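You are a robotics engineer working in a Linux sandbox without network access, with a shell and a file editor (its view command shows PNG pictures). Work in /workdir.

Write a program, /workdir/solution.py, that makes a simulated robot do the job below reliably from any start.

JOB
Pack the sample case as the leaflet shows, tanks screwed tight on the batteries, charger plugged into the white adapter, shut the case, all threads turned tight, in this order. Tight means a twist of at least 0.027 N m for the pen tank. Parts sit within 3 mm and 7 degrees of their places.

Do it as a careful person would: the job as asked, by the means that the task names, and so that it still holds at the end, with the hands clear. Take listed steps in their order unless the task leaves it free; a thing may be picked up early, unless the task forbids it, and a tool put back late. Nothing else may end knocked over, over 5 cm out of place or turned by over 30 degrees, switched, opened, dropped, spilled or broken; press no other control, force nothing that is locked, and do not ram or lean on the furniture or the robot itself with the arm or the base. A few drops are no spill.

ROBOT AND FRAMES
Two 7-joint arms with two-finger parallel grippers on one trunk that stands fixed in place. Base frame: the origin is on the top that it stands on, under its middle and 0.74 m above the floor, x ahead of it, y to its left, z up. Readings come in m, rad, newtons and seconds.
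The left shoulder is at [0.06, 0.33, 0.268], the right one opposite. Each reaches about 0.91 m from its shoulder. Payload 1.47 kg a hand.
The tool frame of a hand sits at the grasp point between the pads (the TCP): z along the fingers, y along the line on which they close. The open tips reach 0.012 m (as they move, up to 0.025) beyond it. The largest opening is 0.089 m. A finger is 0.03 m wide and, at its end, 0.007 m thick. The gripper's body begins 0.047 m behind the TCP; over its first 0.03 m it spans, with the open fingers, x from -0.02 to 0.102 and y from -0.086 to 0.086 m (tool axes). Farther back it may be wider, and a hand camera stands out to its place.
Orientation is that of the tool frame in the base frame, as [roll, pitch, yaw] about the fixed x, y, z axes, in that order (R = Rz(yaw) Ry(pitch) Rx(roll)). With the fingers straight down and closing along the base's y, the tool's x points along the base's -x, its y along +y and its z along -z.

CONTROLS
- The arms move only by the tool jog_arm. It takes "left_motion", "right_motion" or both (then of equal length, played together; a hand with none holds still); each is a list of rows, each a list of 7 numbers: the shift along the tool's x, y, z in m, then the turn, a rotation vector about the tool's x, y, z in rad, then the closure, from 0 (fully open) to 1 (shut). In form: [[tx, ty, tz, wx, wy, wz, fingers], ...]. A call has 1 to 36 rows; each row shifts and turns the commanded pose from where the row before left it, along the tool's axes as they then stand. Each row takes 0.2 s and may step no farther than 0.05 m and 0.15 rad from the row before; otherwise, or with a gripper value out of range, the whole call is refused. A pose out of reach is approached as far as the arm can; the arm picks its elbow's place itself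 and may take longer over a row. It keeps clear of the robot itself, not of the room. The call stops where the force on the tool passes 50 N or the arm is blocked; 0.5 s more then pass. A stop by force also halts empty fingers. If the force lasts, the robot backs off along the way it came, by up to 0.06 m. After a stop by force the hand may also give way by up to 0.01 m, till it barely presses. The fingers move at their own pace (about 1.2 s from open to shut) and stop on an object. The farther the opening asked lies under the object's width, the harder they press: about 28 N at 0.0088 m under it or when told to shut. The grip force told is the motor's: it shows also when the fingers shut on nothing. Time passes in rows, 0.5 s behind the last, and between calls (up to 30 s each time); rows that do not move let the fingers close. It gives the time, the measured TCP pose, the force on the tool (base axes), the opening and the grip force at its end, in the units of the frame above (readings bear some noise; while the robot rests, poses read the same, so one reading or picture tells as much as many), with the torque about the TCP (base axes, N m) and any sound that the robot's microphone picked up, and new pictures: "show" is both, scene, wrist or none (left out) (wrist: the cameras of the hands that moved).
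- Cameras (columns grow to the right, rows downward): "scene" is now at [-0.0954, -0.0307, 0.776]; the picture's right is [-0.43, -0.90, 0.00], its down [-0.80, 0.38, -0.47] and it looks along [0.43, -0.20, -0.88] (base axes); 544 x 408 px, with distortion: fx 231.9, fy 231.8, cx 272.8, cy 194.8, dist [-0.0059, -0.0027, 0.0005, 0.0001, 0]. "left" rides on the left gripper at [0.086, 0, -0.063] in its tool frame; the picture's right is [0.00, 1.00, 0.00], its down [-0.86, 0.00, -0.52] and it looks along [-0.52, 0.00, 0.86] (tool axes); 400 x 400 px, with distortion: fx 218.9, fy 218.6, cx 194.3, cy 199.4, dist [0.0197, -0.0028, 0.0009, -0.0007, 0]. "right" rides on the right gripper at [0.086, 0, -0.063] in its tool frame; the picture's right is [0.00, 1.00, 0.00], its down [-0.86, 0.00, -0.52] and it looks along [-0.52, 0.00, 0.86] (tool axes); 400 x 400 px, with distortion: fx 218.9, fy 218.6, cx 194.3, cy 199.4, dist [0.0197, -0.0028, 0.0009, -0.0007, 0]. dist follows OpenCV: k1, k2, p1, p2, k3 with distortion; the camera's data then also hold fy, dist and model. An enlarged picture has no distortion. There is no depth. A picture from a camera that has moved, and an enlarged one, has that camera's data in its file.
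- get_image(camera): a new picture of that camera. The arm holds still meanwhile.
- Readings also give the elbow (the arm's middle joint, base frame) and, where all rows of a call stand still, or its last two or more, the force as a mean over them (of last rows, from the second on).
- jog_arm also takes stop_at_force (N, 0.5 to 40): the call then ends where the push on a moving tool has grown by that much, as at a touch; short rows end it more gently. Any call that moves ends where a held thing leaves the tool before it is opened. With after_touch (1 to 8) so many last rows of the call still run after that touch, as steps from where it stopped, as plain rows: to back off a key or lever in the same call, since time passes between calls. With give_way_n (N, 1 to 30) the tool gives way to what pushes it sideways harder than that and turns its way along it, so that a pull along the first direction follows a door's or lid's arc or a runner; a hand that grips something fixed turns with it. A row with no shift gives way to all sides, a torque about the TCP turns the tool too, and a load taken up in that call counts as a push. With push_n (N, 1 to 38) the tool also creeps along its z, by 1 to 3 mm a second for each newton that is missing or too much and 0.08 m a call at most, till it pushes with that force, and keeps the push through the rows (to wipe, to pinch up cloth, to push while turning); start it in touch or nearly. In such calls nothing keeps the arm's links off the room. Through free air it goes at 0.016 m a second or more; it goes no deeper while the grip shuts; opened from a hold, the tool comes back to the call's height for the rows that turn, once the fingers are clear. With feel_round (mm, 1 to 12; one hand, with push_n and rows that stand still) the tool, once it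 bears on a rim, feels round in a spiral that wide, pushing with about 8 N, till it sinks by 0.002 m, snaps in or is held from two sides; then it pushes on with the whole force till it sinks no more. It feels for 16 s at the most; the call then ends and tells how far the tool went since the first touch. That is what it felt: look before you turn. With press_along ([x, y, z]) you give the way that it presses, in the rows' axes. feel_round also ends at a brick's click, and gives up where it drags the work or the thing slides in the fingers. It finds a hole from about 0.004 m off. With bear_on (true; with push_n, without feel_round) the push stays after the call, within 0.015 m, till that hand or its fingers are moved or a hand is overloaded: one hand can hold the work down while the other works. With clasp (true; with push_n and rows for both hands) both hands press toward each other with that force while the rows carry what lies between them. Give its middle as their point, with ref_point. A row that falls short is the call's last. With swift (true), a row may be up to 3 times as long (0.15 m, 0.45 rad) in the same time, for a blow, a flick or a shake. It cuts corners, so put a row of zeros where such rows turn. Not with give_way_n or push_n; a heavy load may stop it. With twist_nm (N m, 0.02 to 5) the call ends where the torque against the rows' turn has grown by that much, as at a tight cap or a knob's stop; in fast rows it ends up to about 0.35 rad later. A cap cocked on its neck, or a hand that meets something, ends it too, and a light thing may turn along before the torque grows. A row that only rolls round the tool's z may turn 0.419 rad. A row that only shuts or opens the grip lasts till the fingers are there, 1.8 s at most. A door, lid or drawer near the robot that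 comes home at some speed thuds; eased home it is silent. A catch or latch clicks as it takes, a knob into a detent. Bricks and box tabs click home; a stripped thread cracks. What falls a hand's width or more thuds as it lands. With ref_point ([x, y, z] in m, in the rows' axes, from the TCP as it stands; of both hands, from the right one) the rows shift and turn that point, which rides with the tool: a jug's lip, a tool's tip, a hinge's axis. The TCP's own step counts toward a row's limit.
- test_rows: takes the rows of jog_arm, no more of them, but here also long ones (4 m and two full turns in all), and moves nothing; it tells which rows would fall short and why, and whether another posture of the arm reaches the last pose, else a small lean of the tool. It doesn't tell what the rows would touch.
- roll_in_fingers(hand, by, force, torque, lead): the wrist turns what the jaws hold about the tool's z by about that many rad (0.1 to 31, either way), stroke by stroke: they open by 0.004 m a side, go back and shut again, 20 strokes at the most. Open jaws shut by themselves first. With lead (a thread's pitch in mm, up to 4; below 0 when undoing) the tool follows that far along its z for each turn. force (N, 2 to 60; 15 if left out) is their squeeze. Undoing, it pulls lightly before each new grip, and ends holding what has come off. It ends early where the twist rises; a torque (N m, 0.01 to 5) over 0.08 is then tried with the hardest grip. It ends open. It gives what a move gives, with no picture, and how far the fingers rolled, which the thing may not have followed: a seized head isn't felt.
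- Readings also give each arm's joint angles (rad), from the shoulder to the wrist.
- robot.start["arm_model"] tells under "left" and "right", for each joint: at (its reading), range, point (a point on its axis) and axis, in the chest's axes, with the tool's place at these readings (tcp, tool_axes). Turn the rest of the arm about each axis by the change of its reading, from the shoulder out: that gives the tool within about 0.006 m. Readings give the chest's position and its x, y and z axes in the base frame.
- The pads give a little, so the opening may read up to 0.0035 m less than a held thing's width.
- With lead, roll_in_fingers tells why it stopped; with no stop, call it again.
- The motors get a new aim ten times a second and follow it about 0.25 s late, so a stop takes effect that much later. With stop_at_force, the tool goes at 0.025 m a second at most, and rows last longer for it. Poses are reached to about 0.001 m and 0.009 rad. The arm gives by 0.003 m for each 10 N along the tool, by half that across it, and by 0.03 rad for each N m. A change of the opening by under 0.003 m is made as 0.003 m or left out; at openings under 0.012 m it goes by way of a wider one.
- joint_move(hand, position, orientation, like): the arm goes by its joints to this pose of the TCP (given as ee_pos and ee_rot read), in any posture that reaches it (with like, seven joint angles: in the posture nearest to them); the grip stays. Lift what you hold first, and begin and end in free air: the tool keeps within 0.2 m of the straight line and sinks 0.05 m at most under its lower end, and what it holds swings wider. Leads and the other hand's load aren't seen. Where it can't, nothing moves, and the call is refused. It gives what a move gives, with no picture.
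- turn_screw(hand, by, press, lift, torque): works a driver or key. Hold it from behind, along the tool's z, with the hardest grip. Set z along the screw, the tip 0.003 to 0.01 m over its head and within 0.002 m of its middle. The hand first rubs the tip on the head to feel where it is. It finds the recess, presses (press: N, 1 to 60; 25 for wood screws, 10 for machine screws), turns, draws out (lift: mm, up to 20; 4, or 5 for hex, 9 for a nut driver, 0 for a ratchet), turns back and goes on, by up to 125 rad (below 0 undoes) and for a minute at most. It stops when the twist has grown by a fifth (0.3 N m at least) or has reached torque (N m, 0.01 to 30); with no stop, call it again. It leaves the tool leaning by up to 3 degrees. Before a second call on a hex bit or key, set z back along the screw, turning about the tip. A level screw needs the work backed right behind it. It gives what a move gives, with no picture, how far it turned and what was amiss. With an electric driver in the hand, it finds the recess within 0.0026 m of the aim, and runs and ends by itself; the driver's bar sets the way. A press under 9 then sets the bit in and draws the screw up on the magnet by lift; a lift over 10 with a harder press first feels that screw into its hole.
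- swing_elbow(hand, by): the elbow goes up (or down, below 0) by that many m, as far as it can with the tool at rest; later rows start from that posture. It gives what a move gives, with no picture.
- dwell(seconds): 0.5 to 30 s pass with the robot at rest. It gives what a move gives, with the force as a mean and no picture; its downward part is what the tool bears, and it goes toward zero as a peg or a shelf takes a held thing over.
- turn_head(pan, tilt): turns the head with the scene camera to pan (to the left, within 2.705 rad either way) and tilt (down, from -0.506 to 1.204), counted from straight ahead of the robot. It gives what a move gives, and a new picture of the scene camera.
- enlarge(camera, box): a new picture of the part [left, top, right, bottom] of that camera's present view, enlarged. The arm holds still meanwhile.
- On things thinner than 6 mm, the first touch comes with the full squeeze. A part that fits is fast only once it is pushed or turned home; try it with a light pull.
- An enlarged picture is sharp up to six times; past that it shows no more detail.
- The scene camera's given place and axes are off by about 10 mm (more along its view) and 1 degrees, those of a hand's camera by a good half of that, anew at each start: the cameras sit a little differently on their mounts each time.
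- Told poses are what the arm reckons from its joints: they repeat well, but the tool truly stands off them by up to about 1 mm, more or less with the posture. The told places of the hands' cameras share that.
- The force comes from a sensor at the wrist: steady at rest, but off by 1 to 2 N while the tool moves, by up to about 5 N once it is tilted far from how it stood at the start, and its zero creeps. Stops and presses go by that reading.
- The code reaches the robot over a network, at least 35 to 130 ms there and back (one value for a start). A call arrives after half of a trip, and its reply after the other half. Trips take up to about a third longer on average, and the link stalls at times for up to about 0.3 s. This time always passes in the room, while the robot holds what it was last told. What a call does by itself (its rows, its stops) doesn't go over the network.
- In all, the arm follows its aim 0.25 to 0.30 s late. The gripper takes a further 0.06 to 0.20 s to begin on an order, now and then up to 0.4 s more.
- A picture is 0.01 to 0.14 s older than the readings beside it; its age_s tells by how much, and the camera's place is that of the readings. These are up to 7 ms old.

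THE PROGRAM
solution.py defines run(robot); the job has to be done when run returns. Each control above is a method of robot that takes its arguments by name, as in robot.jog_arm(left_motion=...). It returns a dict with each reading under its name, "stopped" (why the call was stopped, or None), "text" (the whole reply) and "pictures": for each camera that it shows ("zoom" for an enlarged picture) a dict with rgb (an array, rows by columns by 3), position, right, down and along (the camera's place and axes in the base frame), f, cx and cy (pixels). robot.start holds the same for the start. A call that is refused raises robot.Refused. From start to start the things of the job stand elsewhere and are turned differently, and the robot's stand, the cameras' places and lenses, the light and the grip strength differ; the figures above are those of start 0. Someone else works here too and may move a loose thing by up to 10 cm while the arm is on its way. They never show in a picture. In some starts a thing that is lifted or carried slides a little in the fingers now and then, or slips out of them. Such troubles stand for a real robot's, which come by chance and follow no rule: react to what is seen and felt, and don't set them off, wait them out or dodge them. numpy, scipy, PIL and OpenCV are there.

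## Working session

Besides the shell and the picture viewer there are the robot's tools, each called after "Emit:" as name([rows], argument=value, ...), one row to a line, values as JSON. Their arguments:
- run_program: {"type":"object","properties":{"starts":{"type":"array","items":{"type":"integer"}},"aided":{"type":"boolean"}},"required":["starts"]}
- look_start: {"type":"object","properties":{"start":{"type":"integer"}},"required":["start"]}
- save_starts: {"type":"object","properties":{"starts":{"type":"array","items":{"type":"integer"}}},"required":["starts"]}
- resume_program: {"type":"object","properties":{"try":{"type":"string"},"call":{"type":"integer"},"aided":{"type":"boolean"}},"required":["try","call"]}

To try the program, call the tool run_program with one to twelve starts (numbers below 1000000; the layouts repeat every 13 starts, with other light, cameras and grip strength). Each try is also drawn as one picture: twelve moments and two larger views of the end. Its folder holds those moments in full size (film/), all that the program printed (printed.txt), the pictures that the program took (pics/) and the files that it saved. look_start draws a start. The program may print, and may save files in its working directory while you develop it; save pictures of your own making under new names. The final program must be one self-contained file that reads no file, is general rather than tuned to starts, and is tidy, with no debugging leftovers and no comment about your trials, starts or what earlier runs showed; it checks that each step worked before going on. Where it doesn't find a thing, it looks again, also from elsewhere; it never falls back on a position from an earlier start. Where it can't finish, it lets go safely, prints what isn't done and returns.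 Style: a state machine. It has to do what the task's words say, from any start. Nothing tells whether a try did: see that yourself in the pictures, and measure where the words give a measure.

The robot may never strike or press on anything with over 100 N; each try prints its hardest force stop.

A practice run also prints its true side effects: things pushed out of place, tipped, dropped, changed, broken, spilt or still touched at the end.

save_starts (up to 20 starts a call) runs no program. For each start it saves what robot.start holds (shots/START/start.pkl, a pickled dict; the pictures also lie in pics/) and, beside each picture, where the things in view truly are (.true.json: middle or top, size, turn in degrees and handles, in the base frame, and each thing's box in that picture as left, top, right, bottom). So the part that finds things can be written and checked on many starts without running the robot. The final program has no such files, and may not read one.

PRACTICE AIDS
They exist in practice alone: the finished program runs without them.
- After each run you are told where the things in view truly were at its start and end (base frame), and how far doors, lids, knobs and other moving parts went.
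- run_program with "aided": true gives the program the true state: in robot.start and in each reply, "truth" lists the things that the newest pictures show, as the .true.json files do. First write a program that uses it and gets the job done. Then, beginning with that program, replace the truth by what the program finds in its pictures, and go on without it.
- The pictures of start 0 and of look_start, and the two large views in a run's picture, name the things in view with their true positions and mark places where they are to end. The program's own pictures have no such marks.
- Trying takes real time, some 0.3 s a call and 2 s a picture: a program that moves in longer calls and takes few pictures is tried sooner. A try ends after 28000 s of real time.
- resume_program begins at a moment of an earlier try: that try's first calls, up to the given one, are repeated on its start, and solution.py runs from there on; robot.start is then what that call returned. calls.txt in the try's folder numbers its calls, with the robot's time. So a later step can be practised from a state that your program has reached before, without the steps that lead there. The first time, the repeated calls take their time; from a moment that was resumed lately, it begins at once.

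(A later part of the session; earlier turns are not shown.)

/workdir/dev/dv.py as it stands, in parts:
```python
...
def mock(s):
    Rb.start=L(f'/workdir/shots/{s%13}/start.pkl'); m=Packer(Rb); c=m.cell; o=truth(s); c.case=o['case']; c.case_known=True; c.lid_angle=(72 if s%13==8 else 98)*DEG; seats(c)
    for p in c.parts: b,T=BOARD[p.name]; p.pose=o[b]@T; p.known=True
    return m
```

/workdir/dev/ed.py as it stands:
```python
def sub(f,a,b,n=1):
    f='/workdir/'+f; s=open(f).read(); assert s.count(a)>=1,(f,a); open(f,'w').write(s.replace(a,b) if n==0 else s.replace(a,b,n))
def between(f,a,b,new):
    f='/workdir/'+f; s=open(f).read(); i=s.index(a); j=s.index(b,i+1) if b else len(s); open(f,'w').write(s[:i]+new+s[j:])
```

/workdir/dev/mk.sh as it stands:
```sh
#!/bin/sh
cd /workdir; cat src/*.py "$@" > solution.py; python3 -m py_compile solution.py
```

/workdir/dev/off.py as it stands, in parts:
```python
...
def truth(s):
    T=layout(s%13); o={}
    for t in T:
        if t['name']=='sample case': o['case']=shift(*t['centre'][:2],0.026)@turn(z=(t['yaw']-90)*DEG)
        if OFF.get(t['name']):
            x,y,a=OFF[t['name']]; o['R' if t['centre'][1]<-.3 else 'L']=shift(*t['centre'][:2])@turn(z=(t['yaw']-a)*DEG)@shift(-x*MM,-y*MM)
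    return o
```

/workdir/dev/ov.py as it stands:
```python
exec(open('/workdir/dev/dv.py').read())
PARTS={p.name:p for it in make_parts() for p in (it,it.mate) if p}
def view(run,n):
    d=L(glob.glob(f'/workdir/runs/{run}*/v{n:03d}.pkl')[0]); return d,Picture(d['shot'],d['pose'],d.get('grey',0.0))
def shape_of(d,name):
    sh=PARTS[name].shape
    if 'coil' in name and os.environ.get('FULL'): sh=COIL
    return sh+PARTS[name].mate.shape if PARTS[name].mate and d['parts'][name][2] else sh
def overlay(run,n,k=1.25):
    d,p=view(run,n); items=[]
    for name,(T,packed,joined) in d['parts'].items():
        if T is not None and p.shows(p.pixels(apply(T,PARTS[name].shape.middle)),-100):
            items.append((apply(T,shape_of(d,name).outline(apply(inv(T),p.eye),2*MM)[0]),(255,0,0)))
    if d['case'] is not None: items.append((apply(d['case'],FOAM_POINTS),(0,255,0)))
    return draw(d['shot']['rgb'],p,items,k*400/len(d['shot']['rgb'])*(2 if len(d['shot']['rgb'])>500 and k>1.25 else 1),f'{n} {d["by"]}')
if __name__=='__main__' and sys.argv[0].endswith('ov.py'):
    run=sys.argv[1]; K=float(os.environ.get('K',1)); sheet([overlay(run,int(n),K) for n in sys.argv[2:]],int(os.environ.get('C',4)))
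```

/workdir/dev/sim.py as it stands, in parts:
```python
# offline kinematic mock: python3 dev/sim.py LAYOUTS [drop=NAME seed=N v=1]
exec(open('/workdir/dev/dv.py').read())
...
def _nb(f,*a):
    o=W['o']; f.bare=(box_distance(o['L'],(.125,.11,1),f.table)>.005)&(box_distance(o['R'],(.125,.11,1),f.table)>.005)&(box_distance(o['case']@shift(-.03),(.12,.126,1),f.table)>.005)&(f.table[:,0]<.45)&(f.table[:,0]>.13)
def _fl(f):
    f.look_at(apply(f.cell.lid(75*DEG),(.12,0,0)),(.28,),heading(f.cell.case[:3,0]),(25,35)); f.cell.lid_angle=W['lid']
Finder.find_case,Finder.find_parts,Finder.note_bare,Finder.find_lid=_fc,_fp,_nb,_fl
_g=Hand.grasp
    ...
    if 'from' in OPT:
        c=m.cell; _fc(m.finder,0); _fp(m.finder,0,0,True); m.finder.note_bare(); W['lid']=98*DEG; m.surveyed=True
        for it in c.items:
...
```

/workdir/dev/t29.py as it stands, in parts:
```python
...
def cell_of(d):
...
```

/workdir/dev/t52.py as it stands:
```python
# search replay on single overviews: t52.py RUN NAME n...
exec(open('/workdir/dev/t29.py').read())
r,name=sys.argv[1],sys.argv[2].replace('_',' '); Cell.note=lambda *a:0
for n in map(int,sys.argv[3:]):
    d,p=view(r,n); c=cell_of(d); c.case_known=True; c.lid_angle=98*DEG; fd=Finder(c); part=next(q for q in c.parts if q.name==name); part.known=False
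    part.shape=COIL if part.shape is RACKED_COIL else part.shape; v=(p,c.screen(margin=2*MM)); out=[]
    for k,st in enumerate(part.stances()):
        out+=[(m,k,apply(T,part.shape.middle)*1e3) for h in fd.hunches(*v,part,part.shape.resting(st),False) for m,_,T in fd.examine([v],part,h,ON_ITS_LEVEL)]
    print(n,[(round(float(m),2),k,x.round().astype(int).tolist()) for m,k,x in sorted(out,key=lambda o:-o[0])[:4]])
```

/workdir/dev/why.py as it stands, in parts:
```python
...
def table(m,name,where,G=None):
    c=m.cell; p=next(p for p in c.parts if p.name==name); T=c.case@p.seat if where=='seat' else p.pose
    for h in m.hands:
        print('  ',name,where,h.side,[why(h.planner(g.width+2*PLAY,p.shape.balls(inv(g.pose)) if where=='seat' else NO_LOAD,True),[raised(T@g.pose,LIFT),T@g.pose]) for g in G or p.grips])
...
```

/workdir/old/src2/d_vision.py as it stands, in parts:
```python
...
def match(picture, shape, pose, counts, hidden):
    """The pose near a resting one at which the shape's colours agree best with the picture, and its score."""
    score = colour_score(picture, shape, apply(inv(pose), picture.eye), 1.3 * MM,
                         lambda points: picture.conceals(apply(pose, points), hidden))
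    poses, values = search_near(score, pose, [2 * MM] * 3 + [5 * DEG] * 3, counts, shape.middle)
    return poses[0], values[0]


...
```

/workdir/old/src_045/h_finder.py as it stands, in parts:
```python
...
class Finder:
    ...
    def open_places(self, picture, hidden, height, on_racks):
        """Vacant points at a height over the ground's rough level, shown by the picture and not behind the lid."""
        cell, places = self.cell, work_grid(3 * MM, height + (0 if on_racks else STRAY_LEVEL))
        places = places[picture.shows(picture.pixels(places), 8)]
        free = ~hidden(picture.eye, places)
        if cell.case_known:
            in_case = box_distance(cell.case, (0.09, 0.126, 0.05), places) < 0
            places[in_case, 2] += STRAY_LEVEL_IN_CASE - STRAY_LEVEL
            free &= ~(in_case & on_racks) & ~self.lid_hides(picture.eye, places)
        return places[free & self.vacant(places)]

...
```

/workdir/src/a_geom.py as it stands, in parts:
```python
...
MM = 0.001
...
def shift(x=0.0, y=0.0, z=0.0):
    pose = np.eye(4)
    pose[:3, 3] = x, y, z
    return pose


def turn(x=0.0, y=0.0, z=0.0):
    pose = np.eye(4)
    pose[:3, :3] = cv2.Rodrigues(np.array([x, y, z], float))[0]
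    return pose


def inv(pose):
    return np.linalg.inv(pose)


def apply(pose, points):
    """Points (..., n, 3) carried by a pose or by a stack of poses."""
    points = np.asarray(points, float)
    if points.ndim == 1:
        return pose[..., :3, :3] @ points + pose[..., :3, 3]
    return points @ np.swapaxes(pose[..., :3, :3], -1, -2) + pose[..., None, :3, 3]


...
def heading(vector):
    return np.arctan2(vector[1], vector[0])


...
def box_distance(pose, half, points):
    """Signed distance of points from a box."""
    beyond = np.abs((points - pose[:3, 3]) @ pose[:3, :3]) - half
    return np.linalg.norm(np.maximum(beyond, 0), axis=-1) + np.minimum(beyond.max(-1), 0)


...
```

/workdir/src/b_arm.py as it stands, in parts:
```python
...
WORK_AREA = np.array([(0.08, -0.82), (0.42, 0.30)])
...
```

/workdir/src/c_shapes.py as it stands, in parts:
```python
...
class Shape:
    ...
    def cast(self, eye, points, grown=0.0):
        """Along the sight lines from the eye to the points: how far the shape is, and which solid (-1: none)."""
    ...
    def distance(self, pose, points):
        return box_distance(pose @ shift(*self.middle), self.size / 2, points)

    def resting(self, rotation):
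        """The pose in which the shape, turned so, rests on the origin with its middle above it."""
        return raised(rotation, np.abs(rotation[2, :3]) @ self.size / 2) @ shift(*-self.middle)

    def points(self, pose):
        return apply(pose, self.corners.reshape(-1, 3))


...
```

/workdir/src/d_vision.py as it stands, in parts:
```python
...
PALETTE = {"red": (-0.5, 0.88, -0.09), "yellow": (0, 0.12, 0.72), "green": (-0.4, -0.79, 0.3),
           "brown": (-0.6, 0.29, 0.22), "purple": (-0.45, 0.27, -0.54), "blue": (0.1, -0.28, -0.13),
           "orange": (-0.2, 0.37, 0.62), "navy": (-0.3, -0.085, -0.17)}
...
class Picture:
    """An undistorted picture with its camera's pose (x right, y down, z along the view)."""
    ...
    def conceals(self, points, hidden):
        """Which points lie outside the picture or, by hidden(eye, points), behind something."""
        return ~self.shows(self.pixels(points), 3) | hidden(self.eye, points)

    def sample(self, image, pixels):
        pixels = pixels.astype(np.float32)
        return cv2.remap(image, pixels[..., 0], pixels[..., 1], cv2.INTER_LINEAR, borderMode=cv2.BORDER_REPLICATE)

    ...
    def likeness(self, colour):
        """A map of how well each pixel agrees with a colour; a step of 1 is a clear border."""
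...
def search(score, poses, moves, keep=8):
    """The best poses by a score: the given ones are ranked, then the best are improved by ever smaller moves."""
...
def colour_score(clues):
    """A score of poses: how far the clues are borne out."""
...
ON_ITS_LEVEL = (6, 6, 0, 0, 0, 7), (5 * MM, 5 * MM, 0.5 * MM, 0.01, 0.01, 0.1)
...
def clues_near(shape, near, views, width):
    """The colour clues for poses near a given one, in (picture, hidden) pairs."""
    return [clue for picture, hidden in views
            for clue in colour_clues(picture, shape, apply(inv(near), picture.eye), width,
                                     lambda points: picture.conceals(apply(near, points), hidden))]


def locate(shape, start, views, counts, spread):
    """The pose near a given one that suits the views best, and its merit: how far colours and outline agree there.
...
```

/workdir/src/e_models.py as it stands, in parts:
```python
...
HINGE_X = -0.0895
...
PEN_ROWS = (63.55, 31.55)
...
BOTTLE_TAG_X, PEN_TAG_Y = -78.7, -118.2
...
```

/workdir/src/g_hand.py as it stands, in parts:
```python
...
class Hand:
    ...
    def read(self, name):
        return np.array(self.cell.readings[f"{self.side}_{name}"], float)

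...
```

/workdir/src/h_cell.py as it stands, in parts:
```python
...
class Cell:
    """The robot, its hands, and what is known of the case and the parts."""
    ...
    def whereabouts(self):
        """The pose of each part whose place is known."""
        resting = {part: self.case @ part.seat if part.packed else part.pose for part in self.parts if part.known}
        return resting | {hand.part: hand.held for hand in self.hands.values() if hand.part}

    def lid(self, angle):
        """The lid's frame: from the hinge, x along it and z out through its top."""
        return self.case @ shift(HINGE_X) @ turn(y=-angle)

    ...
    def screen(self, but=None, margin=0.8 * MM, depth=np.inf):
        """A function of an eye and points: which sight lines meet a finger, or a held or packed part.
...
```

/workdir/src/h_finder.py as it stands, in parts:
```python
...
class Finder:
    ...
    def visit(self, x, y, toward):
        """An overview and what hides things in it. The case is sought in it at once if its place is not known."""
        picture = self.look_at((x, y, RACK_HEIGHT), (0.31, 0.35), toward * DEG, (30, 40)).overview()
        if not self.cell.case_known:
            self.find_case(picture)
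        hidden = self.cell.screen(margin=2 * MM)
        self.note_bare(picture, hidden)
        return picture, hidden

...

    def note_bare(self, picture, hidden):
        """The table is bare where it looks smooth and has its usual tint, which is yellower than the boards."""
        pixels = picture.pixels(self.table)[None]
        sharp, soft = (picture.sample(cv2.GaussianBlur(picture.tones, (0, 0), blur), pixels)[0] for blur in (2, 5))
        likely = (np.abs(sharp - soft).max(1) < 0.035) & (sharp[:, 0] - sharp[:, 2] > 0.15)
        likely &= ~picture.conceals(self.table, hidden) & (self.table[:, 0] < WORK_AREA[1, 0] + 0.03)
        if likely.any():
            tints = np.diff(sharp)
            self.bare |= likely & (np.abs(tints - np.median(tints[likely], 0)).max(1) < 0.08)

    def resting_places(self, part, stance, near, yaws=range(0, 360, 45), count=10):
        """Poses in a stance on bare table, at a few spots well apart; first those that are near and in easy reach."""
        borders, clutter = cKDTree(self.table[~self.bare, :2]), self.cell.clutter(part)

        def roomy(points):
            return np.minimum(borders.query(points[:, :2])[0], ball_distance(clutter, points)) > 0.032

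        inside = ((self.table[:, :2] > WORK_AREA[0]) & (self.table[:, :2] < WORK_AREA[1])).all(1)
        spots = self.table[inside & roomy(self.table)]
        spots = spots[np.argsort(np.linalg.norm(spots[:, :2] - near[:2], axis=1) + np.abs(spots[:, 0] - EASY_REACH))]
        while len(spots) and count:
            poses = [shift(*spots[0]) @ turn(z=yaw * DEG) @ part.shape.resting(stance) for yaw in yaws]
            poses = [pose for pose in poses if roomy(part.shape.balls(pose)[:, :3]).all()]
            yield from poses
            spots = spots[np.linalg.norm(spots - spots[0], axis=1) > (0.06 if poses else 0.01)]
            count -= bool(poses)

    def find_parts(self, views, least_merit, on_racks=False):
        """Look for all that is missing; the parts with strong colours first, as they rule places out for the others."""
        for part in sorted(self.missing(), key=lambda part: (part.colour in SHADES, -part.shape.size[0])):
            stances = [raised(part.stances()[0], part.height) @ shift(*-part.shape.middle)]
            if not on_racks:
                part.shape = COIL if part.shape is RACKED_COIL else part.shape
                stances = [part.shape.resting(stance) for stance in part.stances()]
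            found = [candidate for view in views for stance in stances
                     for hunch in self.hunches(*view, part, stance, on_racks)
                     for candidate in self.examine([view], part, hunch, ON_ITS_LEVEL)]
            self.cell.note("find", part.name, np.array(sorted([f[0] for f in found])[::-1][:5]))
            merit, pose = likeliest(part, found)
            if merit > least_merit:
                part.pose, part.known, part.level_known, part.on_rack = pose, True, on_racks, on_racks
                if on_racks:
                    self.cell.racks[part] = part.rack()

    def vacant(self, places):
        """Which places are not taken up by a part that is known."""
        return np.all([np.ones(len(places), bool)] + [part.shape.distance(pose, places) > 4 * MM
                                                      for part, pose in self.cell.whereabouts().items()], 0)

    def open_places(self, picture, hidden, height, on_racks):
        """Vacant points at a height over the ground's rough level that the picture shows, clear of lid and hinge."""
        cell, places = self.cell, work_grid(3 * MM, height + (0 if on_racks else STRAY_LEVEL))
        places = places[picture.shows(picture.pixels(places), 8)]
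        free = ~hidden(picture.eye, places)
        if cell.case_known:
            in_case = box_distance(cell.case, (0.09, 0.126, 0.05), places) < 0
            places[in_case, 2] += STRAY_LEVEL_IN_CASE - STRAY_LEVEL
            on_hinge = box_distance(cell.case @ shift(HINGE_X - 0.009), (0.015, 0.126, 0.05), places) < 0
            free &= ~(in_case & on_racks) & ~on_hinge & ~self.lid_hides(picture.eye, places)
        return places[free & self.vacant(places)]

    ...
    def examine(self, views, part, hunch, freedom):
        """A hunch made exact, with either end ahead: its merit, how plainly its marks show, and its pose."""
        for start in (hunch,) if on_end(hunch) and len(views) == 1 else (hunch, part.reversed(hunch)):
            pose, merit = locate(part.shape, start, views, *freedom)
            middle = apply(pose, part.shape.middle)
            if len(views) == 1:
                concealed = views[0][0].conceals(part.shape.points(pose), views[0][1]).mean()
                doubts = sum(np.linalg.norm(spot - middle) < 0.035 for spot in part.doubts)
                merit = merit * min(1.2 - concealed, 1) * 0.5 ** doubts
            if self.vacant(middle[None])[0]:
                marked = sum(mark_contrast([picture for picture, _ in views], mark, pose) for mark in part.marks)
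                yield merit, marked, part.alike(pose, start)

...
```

```bash
cd /workdir && cp old/src_045/d_vision.py src/d_vision.py && cat > /tmp/e.py <<'EOF'
exec(open('dev/ed.py').read())
f='src/h_finder.py'
sub(f,'''        self.note_bare(picture, hidden)
''','''        self.bare |= self.bare_table(picture, hidden)
''')
between(f,'''    def note_bare(''','''    def resting_places(''','''    def bare_table(self, picture, hidden):
        """The table is bare where it looks smooth and has its usual tint, which is yellower than the boards."""
        pixels = picture.pixels(self.table)[None]
        sharp, soft = (picture.sample(cv2.GaussianBlur(picture.tones, (0, 0), blur), pixels)[0] for blur in (2, 5))
        likely = (np.abs(sharp - soft).max(1) < 0.035) & (sharp[:, 0] - sharp[:, 2] > 0.15)
        likely &= ~picture.conceals(self.table, hidden) & (self.table[:, 0] < WORK_AREA[1, 0] + 0.03)
        tints = np.diff(sharp)
        return likely & (np.abs(tints - np.median(tints[likely], 0)).max(1) < 0.08) if likely.any() else likely

''')
sub(f,'''            found = [candidate for view in views for stance in stances
                     for hunch in self.hunches(*view, part, stance, on_racks)
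                     for candidate in self.examine([view], part, hunch, ON_ITS_LEVEL)]
''','''            found = [candidate for view in views for candidate in self.candidates(*view, part, stances, on_racks)]
''')
sub(f,'''    def vacant(self, places):''','''    def candidates(self, picture, hidden, part, stances, on_racks):
        """The finds in a picture. One counts less where it is hidden or was false, and more alone on bare table."""
        hunches = [hunch for stance in stances for hunch in self.hunches(picture, hidden, part, stance, on_racks)]
        bare = False if on_racks else self.bare_table(picture, hidden)
        for hunch in hunches:
            for merit, marked, pose in self.examine([(picture, hidden)], part, hunch, ON_ITS_LEVEL):
                concealed = picture.conceals(part.shape.points(pose), hidden).mean()
                doubts = sum(np.linalg.norm(spot - apply(pose, part.shape.middle)) < 0.035 for spot in part.doubts)
                around = np.abs(part.shape.distance(pose, self.table) - 0.016) < 0.004
                alone = np.sum(around & bare) > 0.65 * around.sum()
                yield merit * min(1.2 - concealed, 1) * 0.5 ** doubts * (1 + alone), marked, pose

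    def vacant(self, places):''')
between(f,'''            middle = apply(pose, part.shape.middle)
            if len(views) == 1:''','''                marked = sum(''','''            if self.vacant(apply(pose, part.shape.middle)[None])[0]:
''')
sub('dev/sim.py','''f.table[:,0]>.13)
''','''f.table[:,0]>.13); return f.bare
''')
sub('dev/sim.py','Finder.note_bare,','Finder.bare_table,'); sub('dev/sim.py','m.finder.note_bare()','m.finder.bare_table()')
sub('dev/t52.py','''for h in fd.hunches(*v,part,part.shape.resting(st),False) for m,_,T in fd.examine([v],part,h,ON_ITS_LEVEL)]''','''for m,_,T in fd.candidates(*v,part,[part.shape.resting(st)],False)]''')
EOF
python3 /tmp/e.py; grep -n "def distance" -A8 src/c_shapes.py; grep -n "def examine" -A9 src/h_finder.py; dev/mk.sh;  (python3 dev/t52.py 046_start115 coil_1 23 24 25 26 27 28 29 30 31 > /tmp/a.txt; python3 dev/t52.py 046_start112 coil_3 49 50 51 >> /tmp/a.txt) & python3 dev/t52.py 046_start118 coil_1 18 19 20 21 22 23 24 25 26; wait; cat /tmp/a.txt
```

```text
80:    def distance(self, pose, points):
81-        return box_distance(pose @ shift(*self.middle), self.size / 2, points)
82-
83-    def resting(self, rotation):
84-        """The pose in which the shape, turned so, rests on the origin with its middle above it."""
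85-        return raised(rotation, np.abs(rotation[2, :3]) @ self.size / 2) @ shift(*-self.middle)
86-
87-    def points(self, pose):
88-        return apply(pose, self.corners.reshape(-1, 3))
207:    def examine(self, views, part, hunch, freedom):
208-        """A hunch made exact, with either end ahead: its merit, how plainly its marks show, and its pose."""
209-        for start in (hunch,) if on_end(hunch) and len(views) == 1 else (hunch, part.reversed(hunch)):
210-            pose, merit = locate(part.shape, start, views, *freedom)
211-            if self.vacant(apply(pose, part.shape.middle)[None])[0]:
212-                marked = sum(mark_contrast([picture for picture, _ in views], mark, pose) for mark in part.marks)
213-                yield merit, marked, part.alike(pose, start)
214-
215-    def pinpoint(self, part):
216-        """Two close views, one slanting and one steep, tell how a stray part lies; else the spot is doubted."""
18 [(0.44, 0, [335, -71, 19]), (0.13, 2, [155, 111, 15]), (0.11, 0, [212, -201, 32]), (0.06, 2, [215, -282, 28])]
19 [(0.35, 0, [334, -67, 19]), (0.23, 2, [171, -208, 28]), (0.19, 2, [326, -344, 28]), (0.17, 2, [337, -345, 28])]
20 [(0.38, 0, [334, -66, 19]), (0.17, 2, [173, -208, 28]), (0.15, 2, [170, -207, 28]), (0.15, 2, [163, -218, 28])]
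21 [(0.15, 0, [202, -360, 32]), (0.13, 2, [229, -385, 28]), (0.11, 2, [346, -410, 28]), (0.11, 0, [341, -396, 32])]
22 [(0.21, 2, [336, -402, 28]), (0.13, 0, [219, -314, 32]), (0.09, 0, [234, -365, 32]), (0.09, 0, [116, -311, 19])]
23 [(0.16, 2, [152, 140, 15]), (0.11, 2, [160, 96, 15]), (0.11, 2, [160, -14, 15]), (0.1, 0, [200, 52, 19])]
24 [(0.2, 2, [173, -220, 28]), (0.16, 2, [178, -379, 28]), (0.15, 0, [201, -386, 32]), (0.14, 0, [195, -240, 32])]
25 [(0.11, 2, [338, -393, 28]), (0.11, 0, [197, -388, 32]), (0.11, 2, [251, -406, 28]), (0.1, 0, [206, -416, 32])]
26 [(0.08, 0, [81, -874, 19]), (0.06, 0, [304, -553, 19]), (0.06, 0, [307, -506, 19]), (0.0, 1, [307, -512, 19])]
23 [(0.39, 0, [336, -87, 19]), (0.16, 2, [175, 133, 15]), (0.1, 0, [215, -182, 32]), (0.08, 2, [330, -209, 28])]
24 [(0.32, 0, [332, -81, 19]), (0.19, 2, [190, -192, 28]), (0.11, 2, [193, -227, 28]), (0.1, 2, [188, -186, 28])]
25 [(0.27, 0, [331, -81, 19]), (0.12, 2, [197, -160, 28]), (0.1, 0, [201, -170, 32]), (0.09, 0, [325, -153, 32])]
26 [(0.31, 0, [334, -88, 19]), (0.15, 2, [195, -327, 28]), (0.14, 0, [202, -382, 32]), (0.14, 2, [176, -347, 28])]
27 [(0.16, 2, [331, -423, 15]), (0.12, 0, [321, -386, 32]), (0.12, 2, [305, -341, 28]), (0.1, 0, [112, -332, 19])]
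28 [(0.13, 2, [181, 37, 15]), (0.13, 2, [160, 118, 15]), (0.12, 0, [205, 76, 19]), (0.1, 0, [114, 359, 19])]
29 [(0.2, 2, [119, -33, 15]), (0.16, 2, [195, -343, 28]), (0.15, 2, [198, -306, 28]), (0.14, 0, [258, -402, 32])]
30 [(0.15, 2, [193, -343, 28]), (0.13, 0, [325, -410, 32]), (0.04, 2, [207, -339, 28]), (0.02, 0, [196, -401, 32])]
31 [(0.1, 0, [303, -583, 19]), (0.02, 0, [299, -554, 19]), (0.01, 2, [90, -629, 15]), (0.0, 1, [196, -706, 19])]
49 [(0.32, 2, [251, -111, 15]), (0.31, 0, [257, -108, 19]), (0.23, 1, [251, -117, 19]), (0.13, 2, [159, -193, 28])]
50 [(0.18, 0, [262, -118, 19]), (0.14, 0, [179, -158, 32]), (0.12, 1, [494, -159, 19]), (0.09, 0, [244, -220, 32])]
51 [(0.48, 2, [244, -111, 15]), (0.22, 0, [238, -108, 19]), (0.17, 2, [422, -557, 15]), (0.15, 2, [252, -120, 15])]
```

```bash
cd /workdir && cat > /tmp/e.py <<'EOF'
exec(open('dev/ed.py').read())
f='src/h_finder.py'
between(f,'''    def vacant(self, places):''','''    def open_places(''','''    def vacant(self, places):
        """Which places are taken up neither by a part that is known nor by the lid's hinge."""
        gaps = [part.shape.distance(pose, places) for part, pose in self.cell.whereabouts().items()]
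        if self.cell.case_known:
            gaps.append(box_distance(self.cell.case @ shift(HINGE_X - 0.011), (0.011, 0.126, 0.05), places))
        return np.min([np.ones(len(places))] + gaps, 0) > 4 * MM

''')
sub(f,'''            on_hinge = box_distance(cell.case @ shift(HINGE_X - 0.009), (0.015, 0.126, 0.05), places) < 0
''','')
sub(f,' & ~on_hinge','')
sub(f,'''        """Vacant points at a height over the ground's rough level that the picture shows, clear of lid and hinge."""
''','''        """Vacant points at a height over the ground's rough level, shown by the picture and not behind the lid."""
''')
EOF
python3 /tmp/e.py; dev/mk.sh; cat dev/t34.py; python3 dev/t52.py 046_start118 coil_1 19 20 24
```

```text
exec(open('/workdir/dev/ov.py').read())
ims=[]; run=sys.argv[1]; VS=[int(x) for x in os.environ.get('VS','7,8,9').split(',')]
for s in map(int,sys.argv[2:]):
    Rb.start=L(f'/workdir/shots/{s%13}/start.pkl'); m=Packer(Rb); c=m.cell; f=m.finder; N=[]; Cell.note=lambda self,*a: N.append(a); vs=[]; t0=time.time()
    for n in VS:
        d,p=view(f'{run}_start{s}',n)
        for k,(tool,op,name,hold) in d['hands'].items():
            c.readings[k+'_ee_pos']=tool[:3,3]; c.readings[k+'_ee_rot']=Rotation.from_matrix(tool[:3,:3]).as_euler('xyz'); c.readings[k+'_grip_width']=op
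        if not c.case_known: f.find_case(p)
        h=c.screen(margin=2*MM); f.note_bare(p,h); vs.append((p,h))
    f.find_parts(vs,GOOD_MERIT,os.environ.get('ANY') is None); o=truth(s); out=''; mer={a[1]:a[2] for a in N if a[0]=='find'}
    for p in c.parts:
        if not p.known: out+=' %s:MISSING%s'%(p.name,mer[p.name][:1]); continue
        T=min((o[b]@T for n,(b,T) in BOARD.items() if n==p.name or n[:4]==p.name[:4] and n[:4] in('tank','coil')),key=lambda T:np.linalg.norm(T[:3,3]-p.pose[:3,3]))
        e=np.linalg.norm(apply(T,p.shape.middle)-p.centre)*1e3; a=angle_between(T[:3,0],p.pose[:3,0])/DEG
        out+=' %s %.2f'%(p.name[:2],mer[p.name][0])+('(%.0fmm %.0f°)'%(e,a) if e>4 or a>5 else '')+('/%.2f'%mer[p.name][1] if p.name[:2] in('ca','ch') else '')
    print(s,[a[1:3] for a in N if a[0]=='tags'][0] if os.environ.get('T') else '',out,'%.0fs'%(time.time()-t0),flush=True)
19 [(0.35, 0, [334, -67, 19]), (0.19, 2, [326, -344, 28]), (0.17, 2, [337, -345, 28]), (0.16, 2, [153, 109, 15])]
20 [(0.38, 0, [334, -66, 19]), (0.09, 0, [186, -190, 32]), (0.09, 2, [205, -212, 28]), (0.08, 0, [185, 50, 19])]
24 [(0.15, 0, [201, -386, 32]), (0.14, 0, [195, -240, 32]), (0.12, 0, [332, -408, 32]), (0.07, 0, [198, -193, 32])]
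```

```bash
cd /workdir && sed -i 's/f.note_bare(p,h)/f.bare|=f.bare_table(p,h)/' dev/t34.py && grep -l note_bare dev/*.py; head -30 runs/046_start116/log.txt | cut -c1-120 | grep -E "SURVEY|case|SET" ; (VS=7,8,9,10 python3 dev/t34.py 046 112 116 > /tmp/a.txt 2>&1 &) ; VS=7,8,9,10 python3 dev/t34.py 046 115 118; sleep 5; cat /tmp/a.txt; python3 dev/sim.py 3 drop=coil_2 from=coil_2 st=1 | cut -c1-250;  python3 dev/sim.py 4 drop=tin from=tin st=2 | cut -c1-250
```

```text
dev/t42.py
dev/t46.py
SET_UP  [call 0, t 0, real 0]
SURVEY  [call 14, t 17, real 14]
    v7 case 0.99 [-1.03 -1.02  0.14  0.04 -0.23 -0.17]
115   wh 0.85 purple battery:MISSING[0.5004] ca 0.84/0.81 ch 0.85/0.43 re 0.76 ye 0.77 gr 0.70 br 0.77 ti 0.87 co 0.87 co 0.85 co 0.74 ta 0.86 ta 0.86 wh 0.97 54s
118   wh 0.86 pu 0.78 ca 0.80/0.79 ch 0.76/0.67 re 0.80 ye 0.89 gr 0.79 br 0.78 ti 0.80 co 0.81 co 0.77 co 0.74 ta 0.82 ta 0.74 wh 0.98 61s
112   wh 0.83 pu 0.76 ca 0.75/0.74 ch 0.77/0.71 re 0.80 ye 0.86 gr 0.80 br 0.82 ti 0.82 co 0.86 co 0.84 co 0.82 ta 0.76 ta 0.75 wh 0.93 56s
116   wh 0.80 pu 0.70 ca 0.66/0.65 ch 0.66/0.64 re 0.74 ye 0.87 gr 0.71 br 0.72 ti 0.79 co 0.83 co 0.82 co 0.80 ta 0.80 ta 0.77 wh 0.96 59s
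3 OK DROP(0.19 0.04 0.00 x=[-0.  0. -1.]) pick!the coil 2 slipped out of the left hand coi:- coi:l* down coi:r* down | gap 9 ('put_down', 'coil 2') calls 177 moves 100 19s
4 OK DROP(0.21 -0.20 0.03 x=[1.  0.3 0. ]) place!the tin slipped out of the left hand tin:l* down tin:l coi:l coi:r | gap 18 ('place', 'tin') calls 167 moves 81 9s
```

```bash
cd /workdir && python3 - <<'EOF'
import glob,re,collections,numpy as np
M=collections.defaultdict(list); Rr=collections.defaultdict(list)
for f in sorted(glob.glob('runs/04[0256]_start*/log.txt')+glob.glob('runs/03[678]_start*/log.txt')):
    s=f.split('/')[1]; state=''
    for l in open(f):
        if re.match(r'[A-Z_]+ ',l): state=l.split()[0]
        m=re.match(r'\s+v\d+ find (.*?) \[\s*([-\d.]+)',l)
        if m and state=='SURVEY': M[re.sub(r' \d','',m[1])].append((float(m[2]),s))
        m=re.match(r'\s+v\d+ resting (.*?) ([-\d.]+) \[',l)
        if m: Rr[re.sub(r' \d','',m[1])].append((float(m[2]),s))
for D in (M,Rr):
  for k,v in D.items(): print('%-15s'%k,len(v),'median %.2f'%np.median([x for x,_ in v]),[(x,s[:3]+':'+s[9:]) for x,s in sorted(v)[:5]])
  print()
EOF
```

```text
purple battery  45 median 0.77 [(0.46, '045:115'), (0.5, '046:115'), (0.57, '045:113'), (0.65, '037:63'), (0.66, '036:52')]
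tank            90 median 0.80 [(0.71, '036:57'), (0.72, '036:56'), (0.73, '040:69'), (0.74, '036:56'), (0.74, '038:66')]
red bottle      45 median 0.80 [(0.7, '045:113'), (0.72, '037:64'), (0.73, '045:116'), (0.74, '046:116'), (0.75, '045:115')]
yellow bottle   45 median 0.90 [(0.77, '045:115'), (0.77, '046:115'), (0.83, '045:113'), (0.86, '036:57'), (0.86, '038:67')]
green bottle    45 median 0.78 [(0.65, '045:113'), (0.66, '036:52'), (0.68, '037:64'), (0.7, '042:110'), (0.7, '045:115')]
brown bottle    45 median 0.81 [(0.66, '045:113'), (0.73, '037:64'), (0.73, '045:116'), (0.73, '046:116'), (0.77, '037:63')]
tin             45 median 0.82 [(0.75, '038:67'), (0.76, '037:58'), (0.76, '038:66'), (0.76, '045:119'), (0.77, '040:85')]
white battery   45 median 0.85 [(0.78, '040:87'), (0.79, '042:104'), (0.8, '036:52'), (0.8, '046:116'), (0.81, '042:107')]
car adapter     45 median 0.78 [(0.66, '046:116'), (0.67, '045:116'), (0.68, '036:57'), (0.7, '040:85'), (0.7, '045:119')]
charger         45 median 0.73 [(0.66, '046:116'), (0.67, '040:80'), (0.68, '036:54'), (0.68, '037:58'), (0.68, '037:63')]
white adapter   45 median 0.97 [(0.9, '040:99'), (0.92, '036:57'), (0.93, '045:114'), (0.93, '046:112'), (0.94, '036:53')]
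coil            135 median 0.81 [(0.61, '038:69'), (0.65, '038:69'), (0.66, '038:67'), (0.7, '037:58'), (0.7, '038:67')]

tank.86         2 median 0.85 [(0.85, '036:52'), (0.85, '036:57')]
white battery.94 1 median 0.83 [(0.83, '036:52')]
tank.88         2 median 0.86 [(0.81, '036:52'), (0.91, '036:53')]
purple battery.87 1 median 0.83 [(0.83, '036:52')]
purple battery.75 1 median 0.93 [(0.93, '036:52')]
car adapter.85  1 median 0.85 [(0.85, '036:52')]
white adapter.89 1 median 0.86 [(0.86, '036:52')]
white adapter.0 4 median 0.95 [(0.72, '036:53'), (0.93, '036:57'), (0.96, '036:55'), (0.97, '036:52')]
charger.87      1 median 0.75 [(0.75, '036:52')]
charger.98      1 median 0.79 [(0.79, '036:52')]
white adapter.99 5 median 0.78 [(0.77, '036:52'), (0.77, '036:55'), (0.78, '036:53'), (0.78, '036:57'), (0.82, '036:53')]
white adapter.95 2 median 0.85 [(0.85, '036:53'), (0.86, '036:52')]
white adapter.92 2 median 0.77 [(0.7, '036:52'), (0.84, '036:53')]
red bottle.92   2 median 0.91 [(0.9, '036:52'), (0.92, '036:53')]
yellow bottle.93 1 median 0.92 [(0.92, '036:52')]
green bottle.88 1 median 0.89 [(0.89, '036:52')]
brown bottle.93 1 median 0.89 [(0.89, '036:52')]
brown bottle.91 1 median 0.90 [(0.9, '036:52')]
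brown bottle.81 1 median 0.85 [(0.85, '036:52')]
tin.98          2 median 1.00 [(1.0, '036:52'), (1.0, '036:55')]
coil.87         2 median 0.88 [(0.87, '036:52'), (0.88, '036:52')]
coil.86         1 median 0.84 [(0.84, '036:52')]
coil.74         1 median 0.49 [(0.49, '036:52')]
coil.88         1 median 0.59 [(0.59, '036:52')]
coil.36         1 median 0.32 [(0.32, '036:52')]
tank.9          2 median 0.89 [(0.88, '036:55'), (0.89, '036:53')]
white battery.88 1 median 0.81 [(0.81, '036:53')]
tank.89         4 median 0.89 [(0.86, '036:56'), (0.88, '036:56'), (0.89, '036:53'), (0.9, '036:55')]
purple battery.88 1 median 0.84 [(0.84, '036:53')]
car adapter.92  1 median 0.91 [(0.91, '036:53')]
charger.85      2 median 0.58 [(0.39, '036:53'), (0.77, '036:57')]
charger.47      1 median 0.32 [(0.32, '036:53')]
charger.96      1 median 0.52 [(0.52, '036:53')]
white adapter.97 2 median 0.74 [(0.66, '036:55'), (0.81, '036:53')]
charger.86      1 median 0.73 [(0.73, '036:53')]
charger.0       1 median 0.83 [(0.83, '036:53')]
white adapter.94 3 median 0.85 [(0.69, '036:55'), (0.85, '036:53'), (0.86, '036:57')]
red bottle.93   1 median 0.92 [(0.92, '036:53')]
yellow bottle.96 3 median 0.84 [(0.82, '036:55'), (0.84, '036:55'), (0.89, '036:53')]
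green bottle.89 1 median 0.95 [(0.95, '036:53')]
brown bottle.92 1 median 0.91 [(0.91, '036:53')]
tin.0           1 median 0.00 [(0.0, '036:53')]
tank.91         1 median 0.86 [(0.86, '036:54')]
white battery.93 1 median 0.94 [(0.94, '036:54')]
tank.92         2 median 0.88 [(0.86, '036:54'), (0.89, '036:56')]
purple battery.85 1 median 0.87 [(0.87, '036:54')]
white battery.95 1 median 0.84 [(0.84, '036:55')]
tank.76         1 median 0.83 [(0.83, '036:55')]
purple battery.89 2 median 0.86 [(0.85, '036:55'), (0.88, '036:57')]
car adapter.87  1 median 0.88 [(0.88, '036:55')]
white adapter.96 1 median 0.88 [(0.88, '036:55')]
charger.94      1 median 0.68 [(0.68, '036:55')]
red bottle.88   1 median 0.95 [(0.95, '036:55')]
yellow bottle.97 1 median 0.95 [(0.95, '036:55')]
yellow bottle.92 1 median 0.92 [(0.92, '036:55')]
green bottle.92 1 median 0.96 [(0.96, '036:55')]
brown bottle.83 1 median 0.94 [(0.94, '036:55')]
white battery.91 1 median 0.86 [(0.86, '036:56')]
tank.85         3 median 0.88 [(0.87, '036:56'), (0.88, '036:56'), (0.89, '036:56')]
tank.82         1 median 0.88 [(0.88, '036:56')]
tank.84         1 median 0.88 [(0.88, '036:56')]
tank.83         1 median 0.86 [(0.86, '036:57')]
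white battery.9 1 median 0.86 [(0.86, '036:57')]
white battery.89 1 median 0.86 [(0.86, '036:57')]
car adapter.9   1 median 0.88 [(0.88, '036:57')]
white adapter.98 1 median 0.91 [(0.91, '036:57')]
tank            79 median 0.82 [(0.69, '038:65'), (0.69, '040:84'), (0.69, '042:110'), (0.69, '045:114'), (0.7, '040:84')]
white battery   39 median 0.85 [(0.67, '037:62'), (0.68, '040:78'), (0.77, '045:113'), (0.78, '037:64'), (0.79, '040:85')]
purple battery  41 median 0.80 [(0.52, '045:115'), (0.55, '045:113'), (0.57, '038:70'), (0.63, '037:63'), (0.68, '038:66')]
car adapter     40 median 0.85 [(0.79, '040:81'), (0.81, '042:110'), (0.81, '045:115'), (0.82, '038:69'), (0.83, '038:65')]
white adapter   167 median 0.87 [(0.65, '038:65'), (0.71, '038:65'), (0.73, '038:65'), (0.74, '038:65'), (0.74, '038:69')]
charger         59 median 0.79 [(0.51, '037:61'), (0.6, '038:68'), (0.64, '038:70'), (0.67, '040:70'), (0.67, '045:117')]
red bottle      43 median 0.88 [(0.79, '038:68'), (0.81, '042:110'), (0.83, '037:63'), (0.83, '038:67'), (0.84, '040:81')]
yellow bottle   38 median 0.89 [(0.75, '045:115'), (0.84, '042:110'), (0.85, '037:63'), (0.85, '038:67'), (0.85, '040:85')]
green bottle    37 median 0.88 [(0.79, '042:110'), (0.83, '038:67'), (0.84, '040:85'), (0.86, '037:58'), (0.86, '037:64')]
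brown bottle    38 median 0.85 [(0.78, '042:110'), (0.79, '040:81'), (0.8, '037:58'), (0.8, '037:63'), (0.81, '037:58')]
tin             57 median 0.96 [(0.0, '037:64'), (0.0, '045:112'), (0.14, '038:65'), (0.44, '045:118'), (0.56, '045:113')]
coil            252 median 0.77 [(0.0, '045:119'), (0.02, '038:66'), (0.19, '038:68'), (0.34, '038:68'), (0.35, '038:70')]
```

```bash
cd /workdir && cat > dev/t57.py <<'EOF'
# tints of the coloured parts in their close views: t57.py COLOUR RUNS
exec(open('/workdir/dev/t29.py').read())
col=sys.argv[1]; name={'purple':'purple battery','blue':'tank 1','orange':'tin'}.get(col,col+' bottle'); P={p.name:p for p in mock(0).cell.parts}[name]; out=[]
for run in sys.argv[2:]:
  for r in sorted(glob.glob(f'/workdir/runs/{run}_start*')):
    m=re.search(r'v(\d+) resting %s ([\d.]+) \['%name,open(r+'/log.txt').read())
    if not m: continue
    d,p=view(r.split('/')[-1],int(m[1])); T=d['parts'][name][0]
    if T is None: continue
    g=np.stack(np.meshgrid(np.linspace(-.5,.5,30),np.linspace(-.4,.4,9),0),-1).reshape(-1,3)
    pts=apply(shift(*apply(T,P.shape.middle))@turn(z=heading(T[:3,0]) if col!='orange' else 0),g*(P.shape.size if col!='orange' else .03))
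    hit=P.shape.colours[P.shape.cast(apply(inv(T),p.eye),apply(inv(T),pts))[1]]==col; t=p.sample(p.tones,p.pixels(pts[hit])[None])[0]
    z=-np.diff(t)@np.array([1,1j]); z=z[np.abs(z)>=np.median(np.abs(z))]; z=np.median(z.real)+1j*np.median(z.imag); q=z/complex(*PALETTE[col][1:])
    out.append((float(m[2]),r[-12:],d['side'][0],round(abs(q),2),round(np.angle(q),2),round(float(np.median(t.mean(1)))-PALETTE[col][0],2),np.round(-np.diff(d['grey']),2),round(float(np.mean(d['grey'])),2)))
out.sort(key=lambda o:o[0])
for o in out[:6]+out[-2:]: print(*o)
A=np.array([o[3:6] for o in out]); print(col,len(A),'mean',A.mean(0).round(2),'sd',A.std(0).round(2),'min',A.min(0),'max',A.max(0))
EOF
sed -i '2i import re' dev/t57.py; python3 dev/t57.py purple 037 038 040 042 045; for c in blue red yellow green brown orange; do python3 dev/t57.py $c 037 038 040 042 045 | tail -1; done
```

```text
0.52 045_start115 r 1.18 0.13 0.53 [0.03 0.04] 4.84
0.55 045_start113 r 1.11 0.12 0.39 [0.11 0.07] 4.92
0.63 /037_start63 r 1.1 0.07 0.54 [0.06 0.06] 4.68
0.73 042_start110 r 1.12 0.05 0.21 [-0.11 -0.05] 4.77
0.73 045_start114 r 1.03 0.01 0.37 [0.04 0.02] 4.83
0.74 /038_start65 r 1.07 0.05 0.28 [0.07 0.04] 4.98
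0.85 /040_start99 r 1.04 0.05 0.22 [0.01 0.03] 4.59
0.86 /037_start61 r 1.06 0.05 0.29 [ 0.02 -0.02] 4.62
purple 35 mean [1.04 0.05 0.26] sd [0.05 0.02 0.1 ] min [0.97 0.01 0.07] max [1.18 0.13 0.54]
blue 35 mean [ 1.01 -0.05 -0.06] sd [0.05 0.03 0.12] min [ 0.9  -0.13 -0.26] max [1.16 0.03 0.45]
red 35 mean [1.   0.01 0.28] sd [0.04 0.01 0.1 ] min [ 0.95 -0.02  0.08] max [1.22 0.05 0.45]
yellow 35 mean [ 1.01 -0.02  0.14] sd [0.02 0.01 0.1 ] min [ 0.96 -0.04 -0.1 ] max [1.08 0.02 0.38]
green 35 mean [ 0.97 -0.02  0.12] sd [0.05 0.01 0.1 ] min [ 0.92 -0.07 -0.12] max [1.22 0.01 0.37]
brown 35 mean [1.01 0.   0.27] sd [0.08 0.03 0.08] min [ 0.94 -0.05  0.12] max [1.42 0.09 0.46]
orange 34 mean [1.1  0.02 0.02] sd [0.04 0.01 0.09] min [ 0.93 -0.03 -0.15] max [1.15 0.05 0.19]
```

```bash
cd /workdir && cat > dev/t58.py <<'EOF'
# tints of the coloured parts in the survey overviews: t58.py RUNS
exec(open('/workdir/dev/t29.py').read())
import collections
PP={p.name:p for p in mock(0).cell.parts}; R=collections.defaultdict(list)
for run in sys.argv[1:]:
  for r in sorted(glob.glob(f'/workdir/runs/{run}_start*')):
    s=int(r.split('start')[-1]); o=truth(s); V=[]
    for f in sorted(glob.glob(r+'/v0[01]*.pkl')):
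        d=L(f)
        if d['by']=='visit' and len(V)<4: V.append((d,Picture(d['shot'],d['pose'],d['grey'])))
    for col in PALETTE:
        name={'purple':'purple battery','blue':'tank 1','orange':'tin'}.get(col,col+' bottle')
        if name not in PP or not V: continue
        P=PP[name]; T=o[BOARD[name][0]]@BOARD[name][1]; c=apply(T,P.shape.middle)
        d,p=min(V,key=lambda v:np.linalg.norm(v[1].pixels(c)-v[1].size/2))
        g=np.stack(np.meshgrid(np.linspace(-.5,.5,30),np.linspace(-.4,.4,9),0),-1).reshape(-1,3)
        pts=apply(shift(*c)@turn(z=heading(T[:3,0]) if col!='orange' else 0),g*(P.shape.size if col!='orange' else .03))
        hit=P.shape.colours[P.shape.cast(apply(inv(T),p.eye),apply(inv(T),pts))[1]]==col; t=p.sample(p.tones,p.pixels(pts[hit])[None])[0]
        z=-np.diff(t)@np.array([1,1j]); k=np.abs(z)>=np.percentile(np.abs(z),30); z=z[k]; z=np.median(z.real)+1j*np.median(z.imag); q=z/complex(*PALETTE[col][1:])
        R[col].append((abs(q),np.angle(q),float(np.median(t[k].mean(1)))-PALETTE[col][0],s))
for col,A in R.items():
    A=np.array(A); print(col,len(A),'median',np.median(A,0)[:3].round(2),'5%',np.percentile(A,5,0)[:3].round(2),'95%',np.percentile(A,95,0)[:3].round(2),'115:',A[A[:,3]==115][0,:3].round(2),'113:',A[A[:,3]==113][0,:3].round(2))
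EOF
python3 dev/t58.py 037 038 040 042 045
```

```text
red 35 median [1.06 0.01 0.17] 5% [ 1.03 -0.02  0.03] 95% [1.09 0.03 0.25] 115: [1.09 0.01 0.21] 113: [1.08 0.05 0.23]
yellow 35 median [ 1.03 -0.01  0.2 ] 5% [ 0.97 -0.02  0.08] 95% [1.06 0.04 0.32] 115: [ 0.94 -0.02  0.28] 113: [0.98 0.1  0.28]
green 35 median [ 1.03 -0.02  0.12] 5% [ 1.   -0.05 -0.05] 95% [1.06 0.01 0.2 ] 115: [ 1.02 -0.02  0.12] 113: [ 1.05 -0.05  0.17]
brown 35 median [1.11 0.04 0.2 ] 5% [ 1.04 -0.01  0.08] 95% [1.16 0.06 0.29] 115: [1.16 0.   0.26] 113: [1.29 0.09 0.29]
purple 35 median [1.06 0.04 0.28] 5% [0.99 0.   0.12] 95% [1.14 0.09 0.5 ] 115: [1.15 0.14 0.58] 113: [1.13 0.1  0.47]
blue 35 median [1.1  0.02 0.22] 5% [ 1.05 -0.01  0.16] 95% [1.15 0.04 0.36] 115: [1.07 0.02 0.29] 113: [1.08 0.05 0.19]
orange 35 median [1.05 0.02 0.17] 5% [1.02 0.   0.07] 95% [1.11 0.05 0.27] 115: [1.11 0.04 0.09] 113: [1.03 0.01 0.18]
```

```bash
cd /workdir && cat > dev/t59.py <<'EOF'
# purple battery merit for several palettes
exec(open('/workdir/dev/t29.py').read())
import re
Cell.note=lambda *a:0
PAL=[(-.45,.27,-.54),(-.3,.30,-.53),(-.15,.30,-.53),(-.15,.32,-.52)]; A=[]
for run in sys.argv[1:]:
  for r in sorted(glob.glob(f'/workdir/runs/{run}_start*')):
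    s=int(r.split('start')[-1]); o=truth(s); V=[d for d in map(L,sorted(glob.glob(r+'/v0[01]*.pkl'))) if d['by']=='visit'][:4]
    m=re.search(r'v(\d+) resting purple battery ([\d.]+) \[',open(r+'/log.txt').read())
    if not m or not V: continue
    T=o[BOARD['purple battery'][0]]@BOARD['purple battery'][1]; row=[]
    dc=L(r+'/v%03d.pkl'%int(m[1])); c=cell_of(dc); P=next(p for p in c.parts if p.name=='purple battery')
    if P.pose is None: continue
    for d,T0 in ((V[1],T),(dc,P.pose)):
        p=Picture(d['shot'],d['pose'],d['grey']); hid=lambda e,x: np.zeros(len(x),bool) if d is not dc else c.screen(P)(e,x)
        PALETTE['purple']=PAL[2]; pose,_=locate(P.shape,T0,[(p,hid)],*ON_ITS_LEVEL)
        for pal in PAL:
            PALETTE['purple']=pal; p.maps={}; row.append(colour_score(clues_near(P.shape,pose,[(p,hid)],MM))(pose[None])[0])
    d=V[0]; p=Picture(d['shot'],d['pose'],d['grey'])
    for pal in PAL:
        PALETTE['purple']=pal; p.maps={}
        a=[p.sample(p.likeness('purple'),p.pixels(apply(o['case'],np.array([(x+dx,PEN_TAG_Y+dy,0) for dx in (-2,0,2) for dy in (-1,1)])*MM))[None]).mean() for x in PEN_ROWS]; row.append(max(a))
    A.append(row)
    if s in (115,113,63,70): print(s,np.round(row,2))
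A=np.array(A); print(len(A),'min',A.min(0).round(2),'\nmedian',np.median(A,0).round(2))
EOF
(python3 dev/t59.py 037 038 045 > /tmp/a.txt 2>&1 &); python3 dev/t59.py 040 042 036; sleep 10; cat /tmp/a.txt
```

```text
70 [0.9  0.94 0.92 0.89 0.88 0.9  0.86 0.83 0.87 0.94 0.98 0.92]
15 min [0.74 0.78 0.75 0.73 0.76 0.83 0.8  0.78 0.81 0.89 0.93 0.87] 
median [0.85 0.9  0.88 0.83 0.88 0.9  0.86 0.84 0.87 0.96 0.98 0.93]
63 [0.68 0.83 0.88 0.89 0.7  0.81 0.84 0.84 0.86 0.95 0.99 0.94]
70 [0.91 0.95 0.92 0.88 0.88 0.89 0.84 0.81 0.88 0.95 0.98 0.92]
113 [0.61 0.72 0.73 0.76 0.6  0.77 0.78 0.84 0.72 0.89 0.96 0.98]
115 [0.54 0.71 0.76 0.82 0.56 0.71 0.72 0.78 0.86 0.96 1.   0.96]
20 min [0.54 0.68 0.68 0.63 0.56 0.71 0.72 0.78 0.72 0.89 0.94 0.88] 
median [0.81 0.83 0.81 0.78 0.86 0.9  0.86 0.84 0.88 0.96 0.99 0.95]
```

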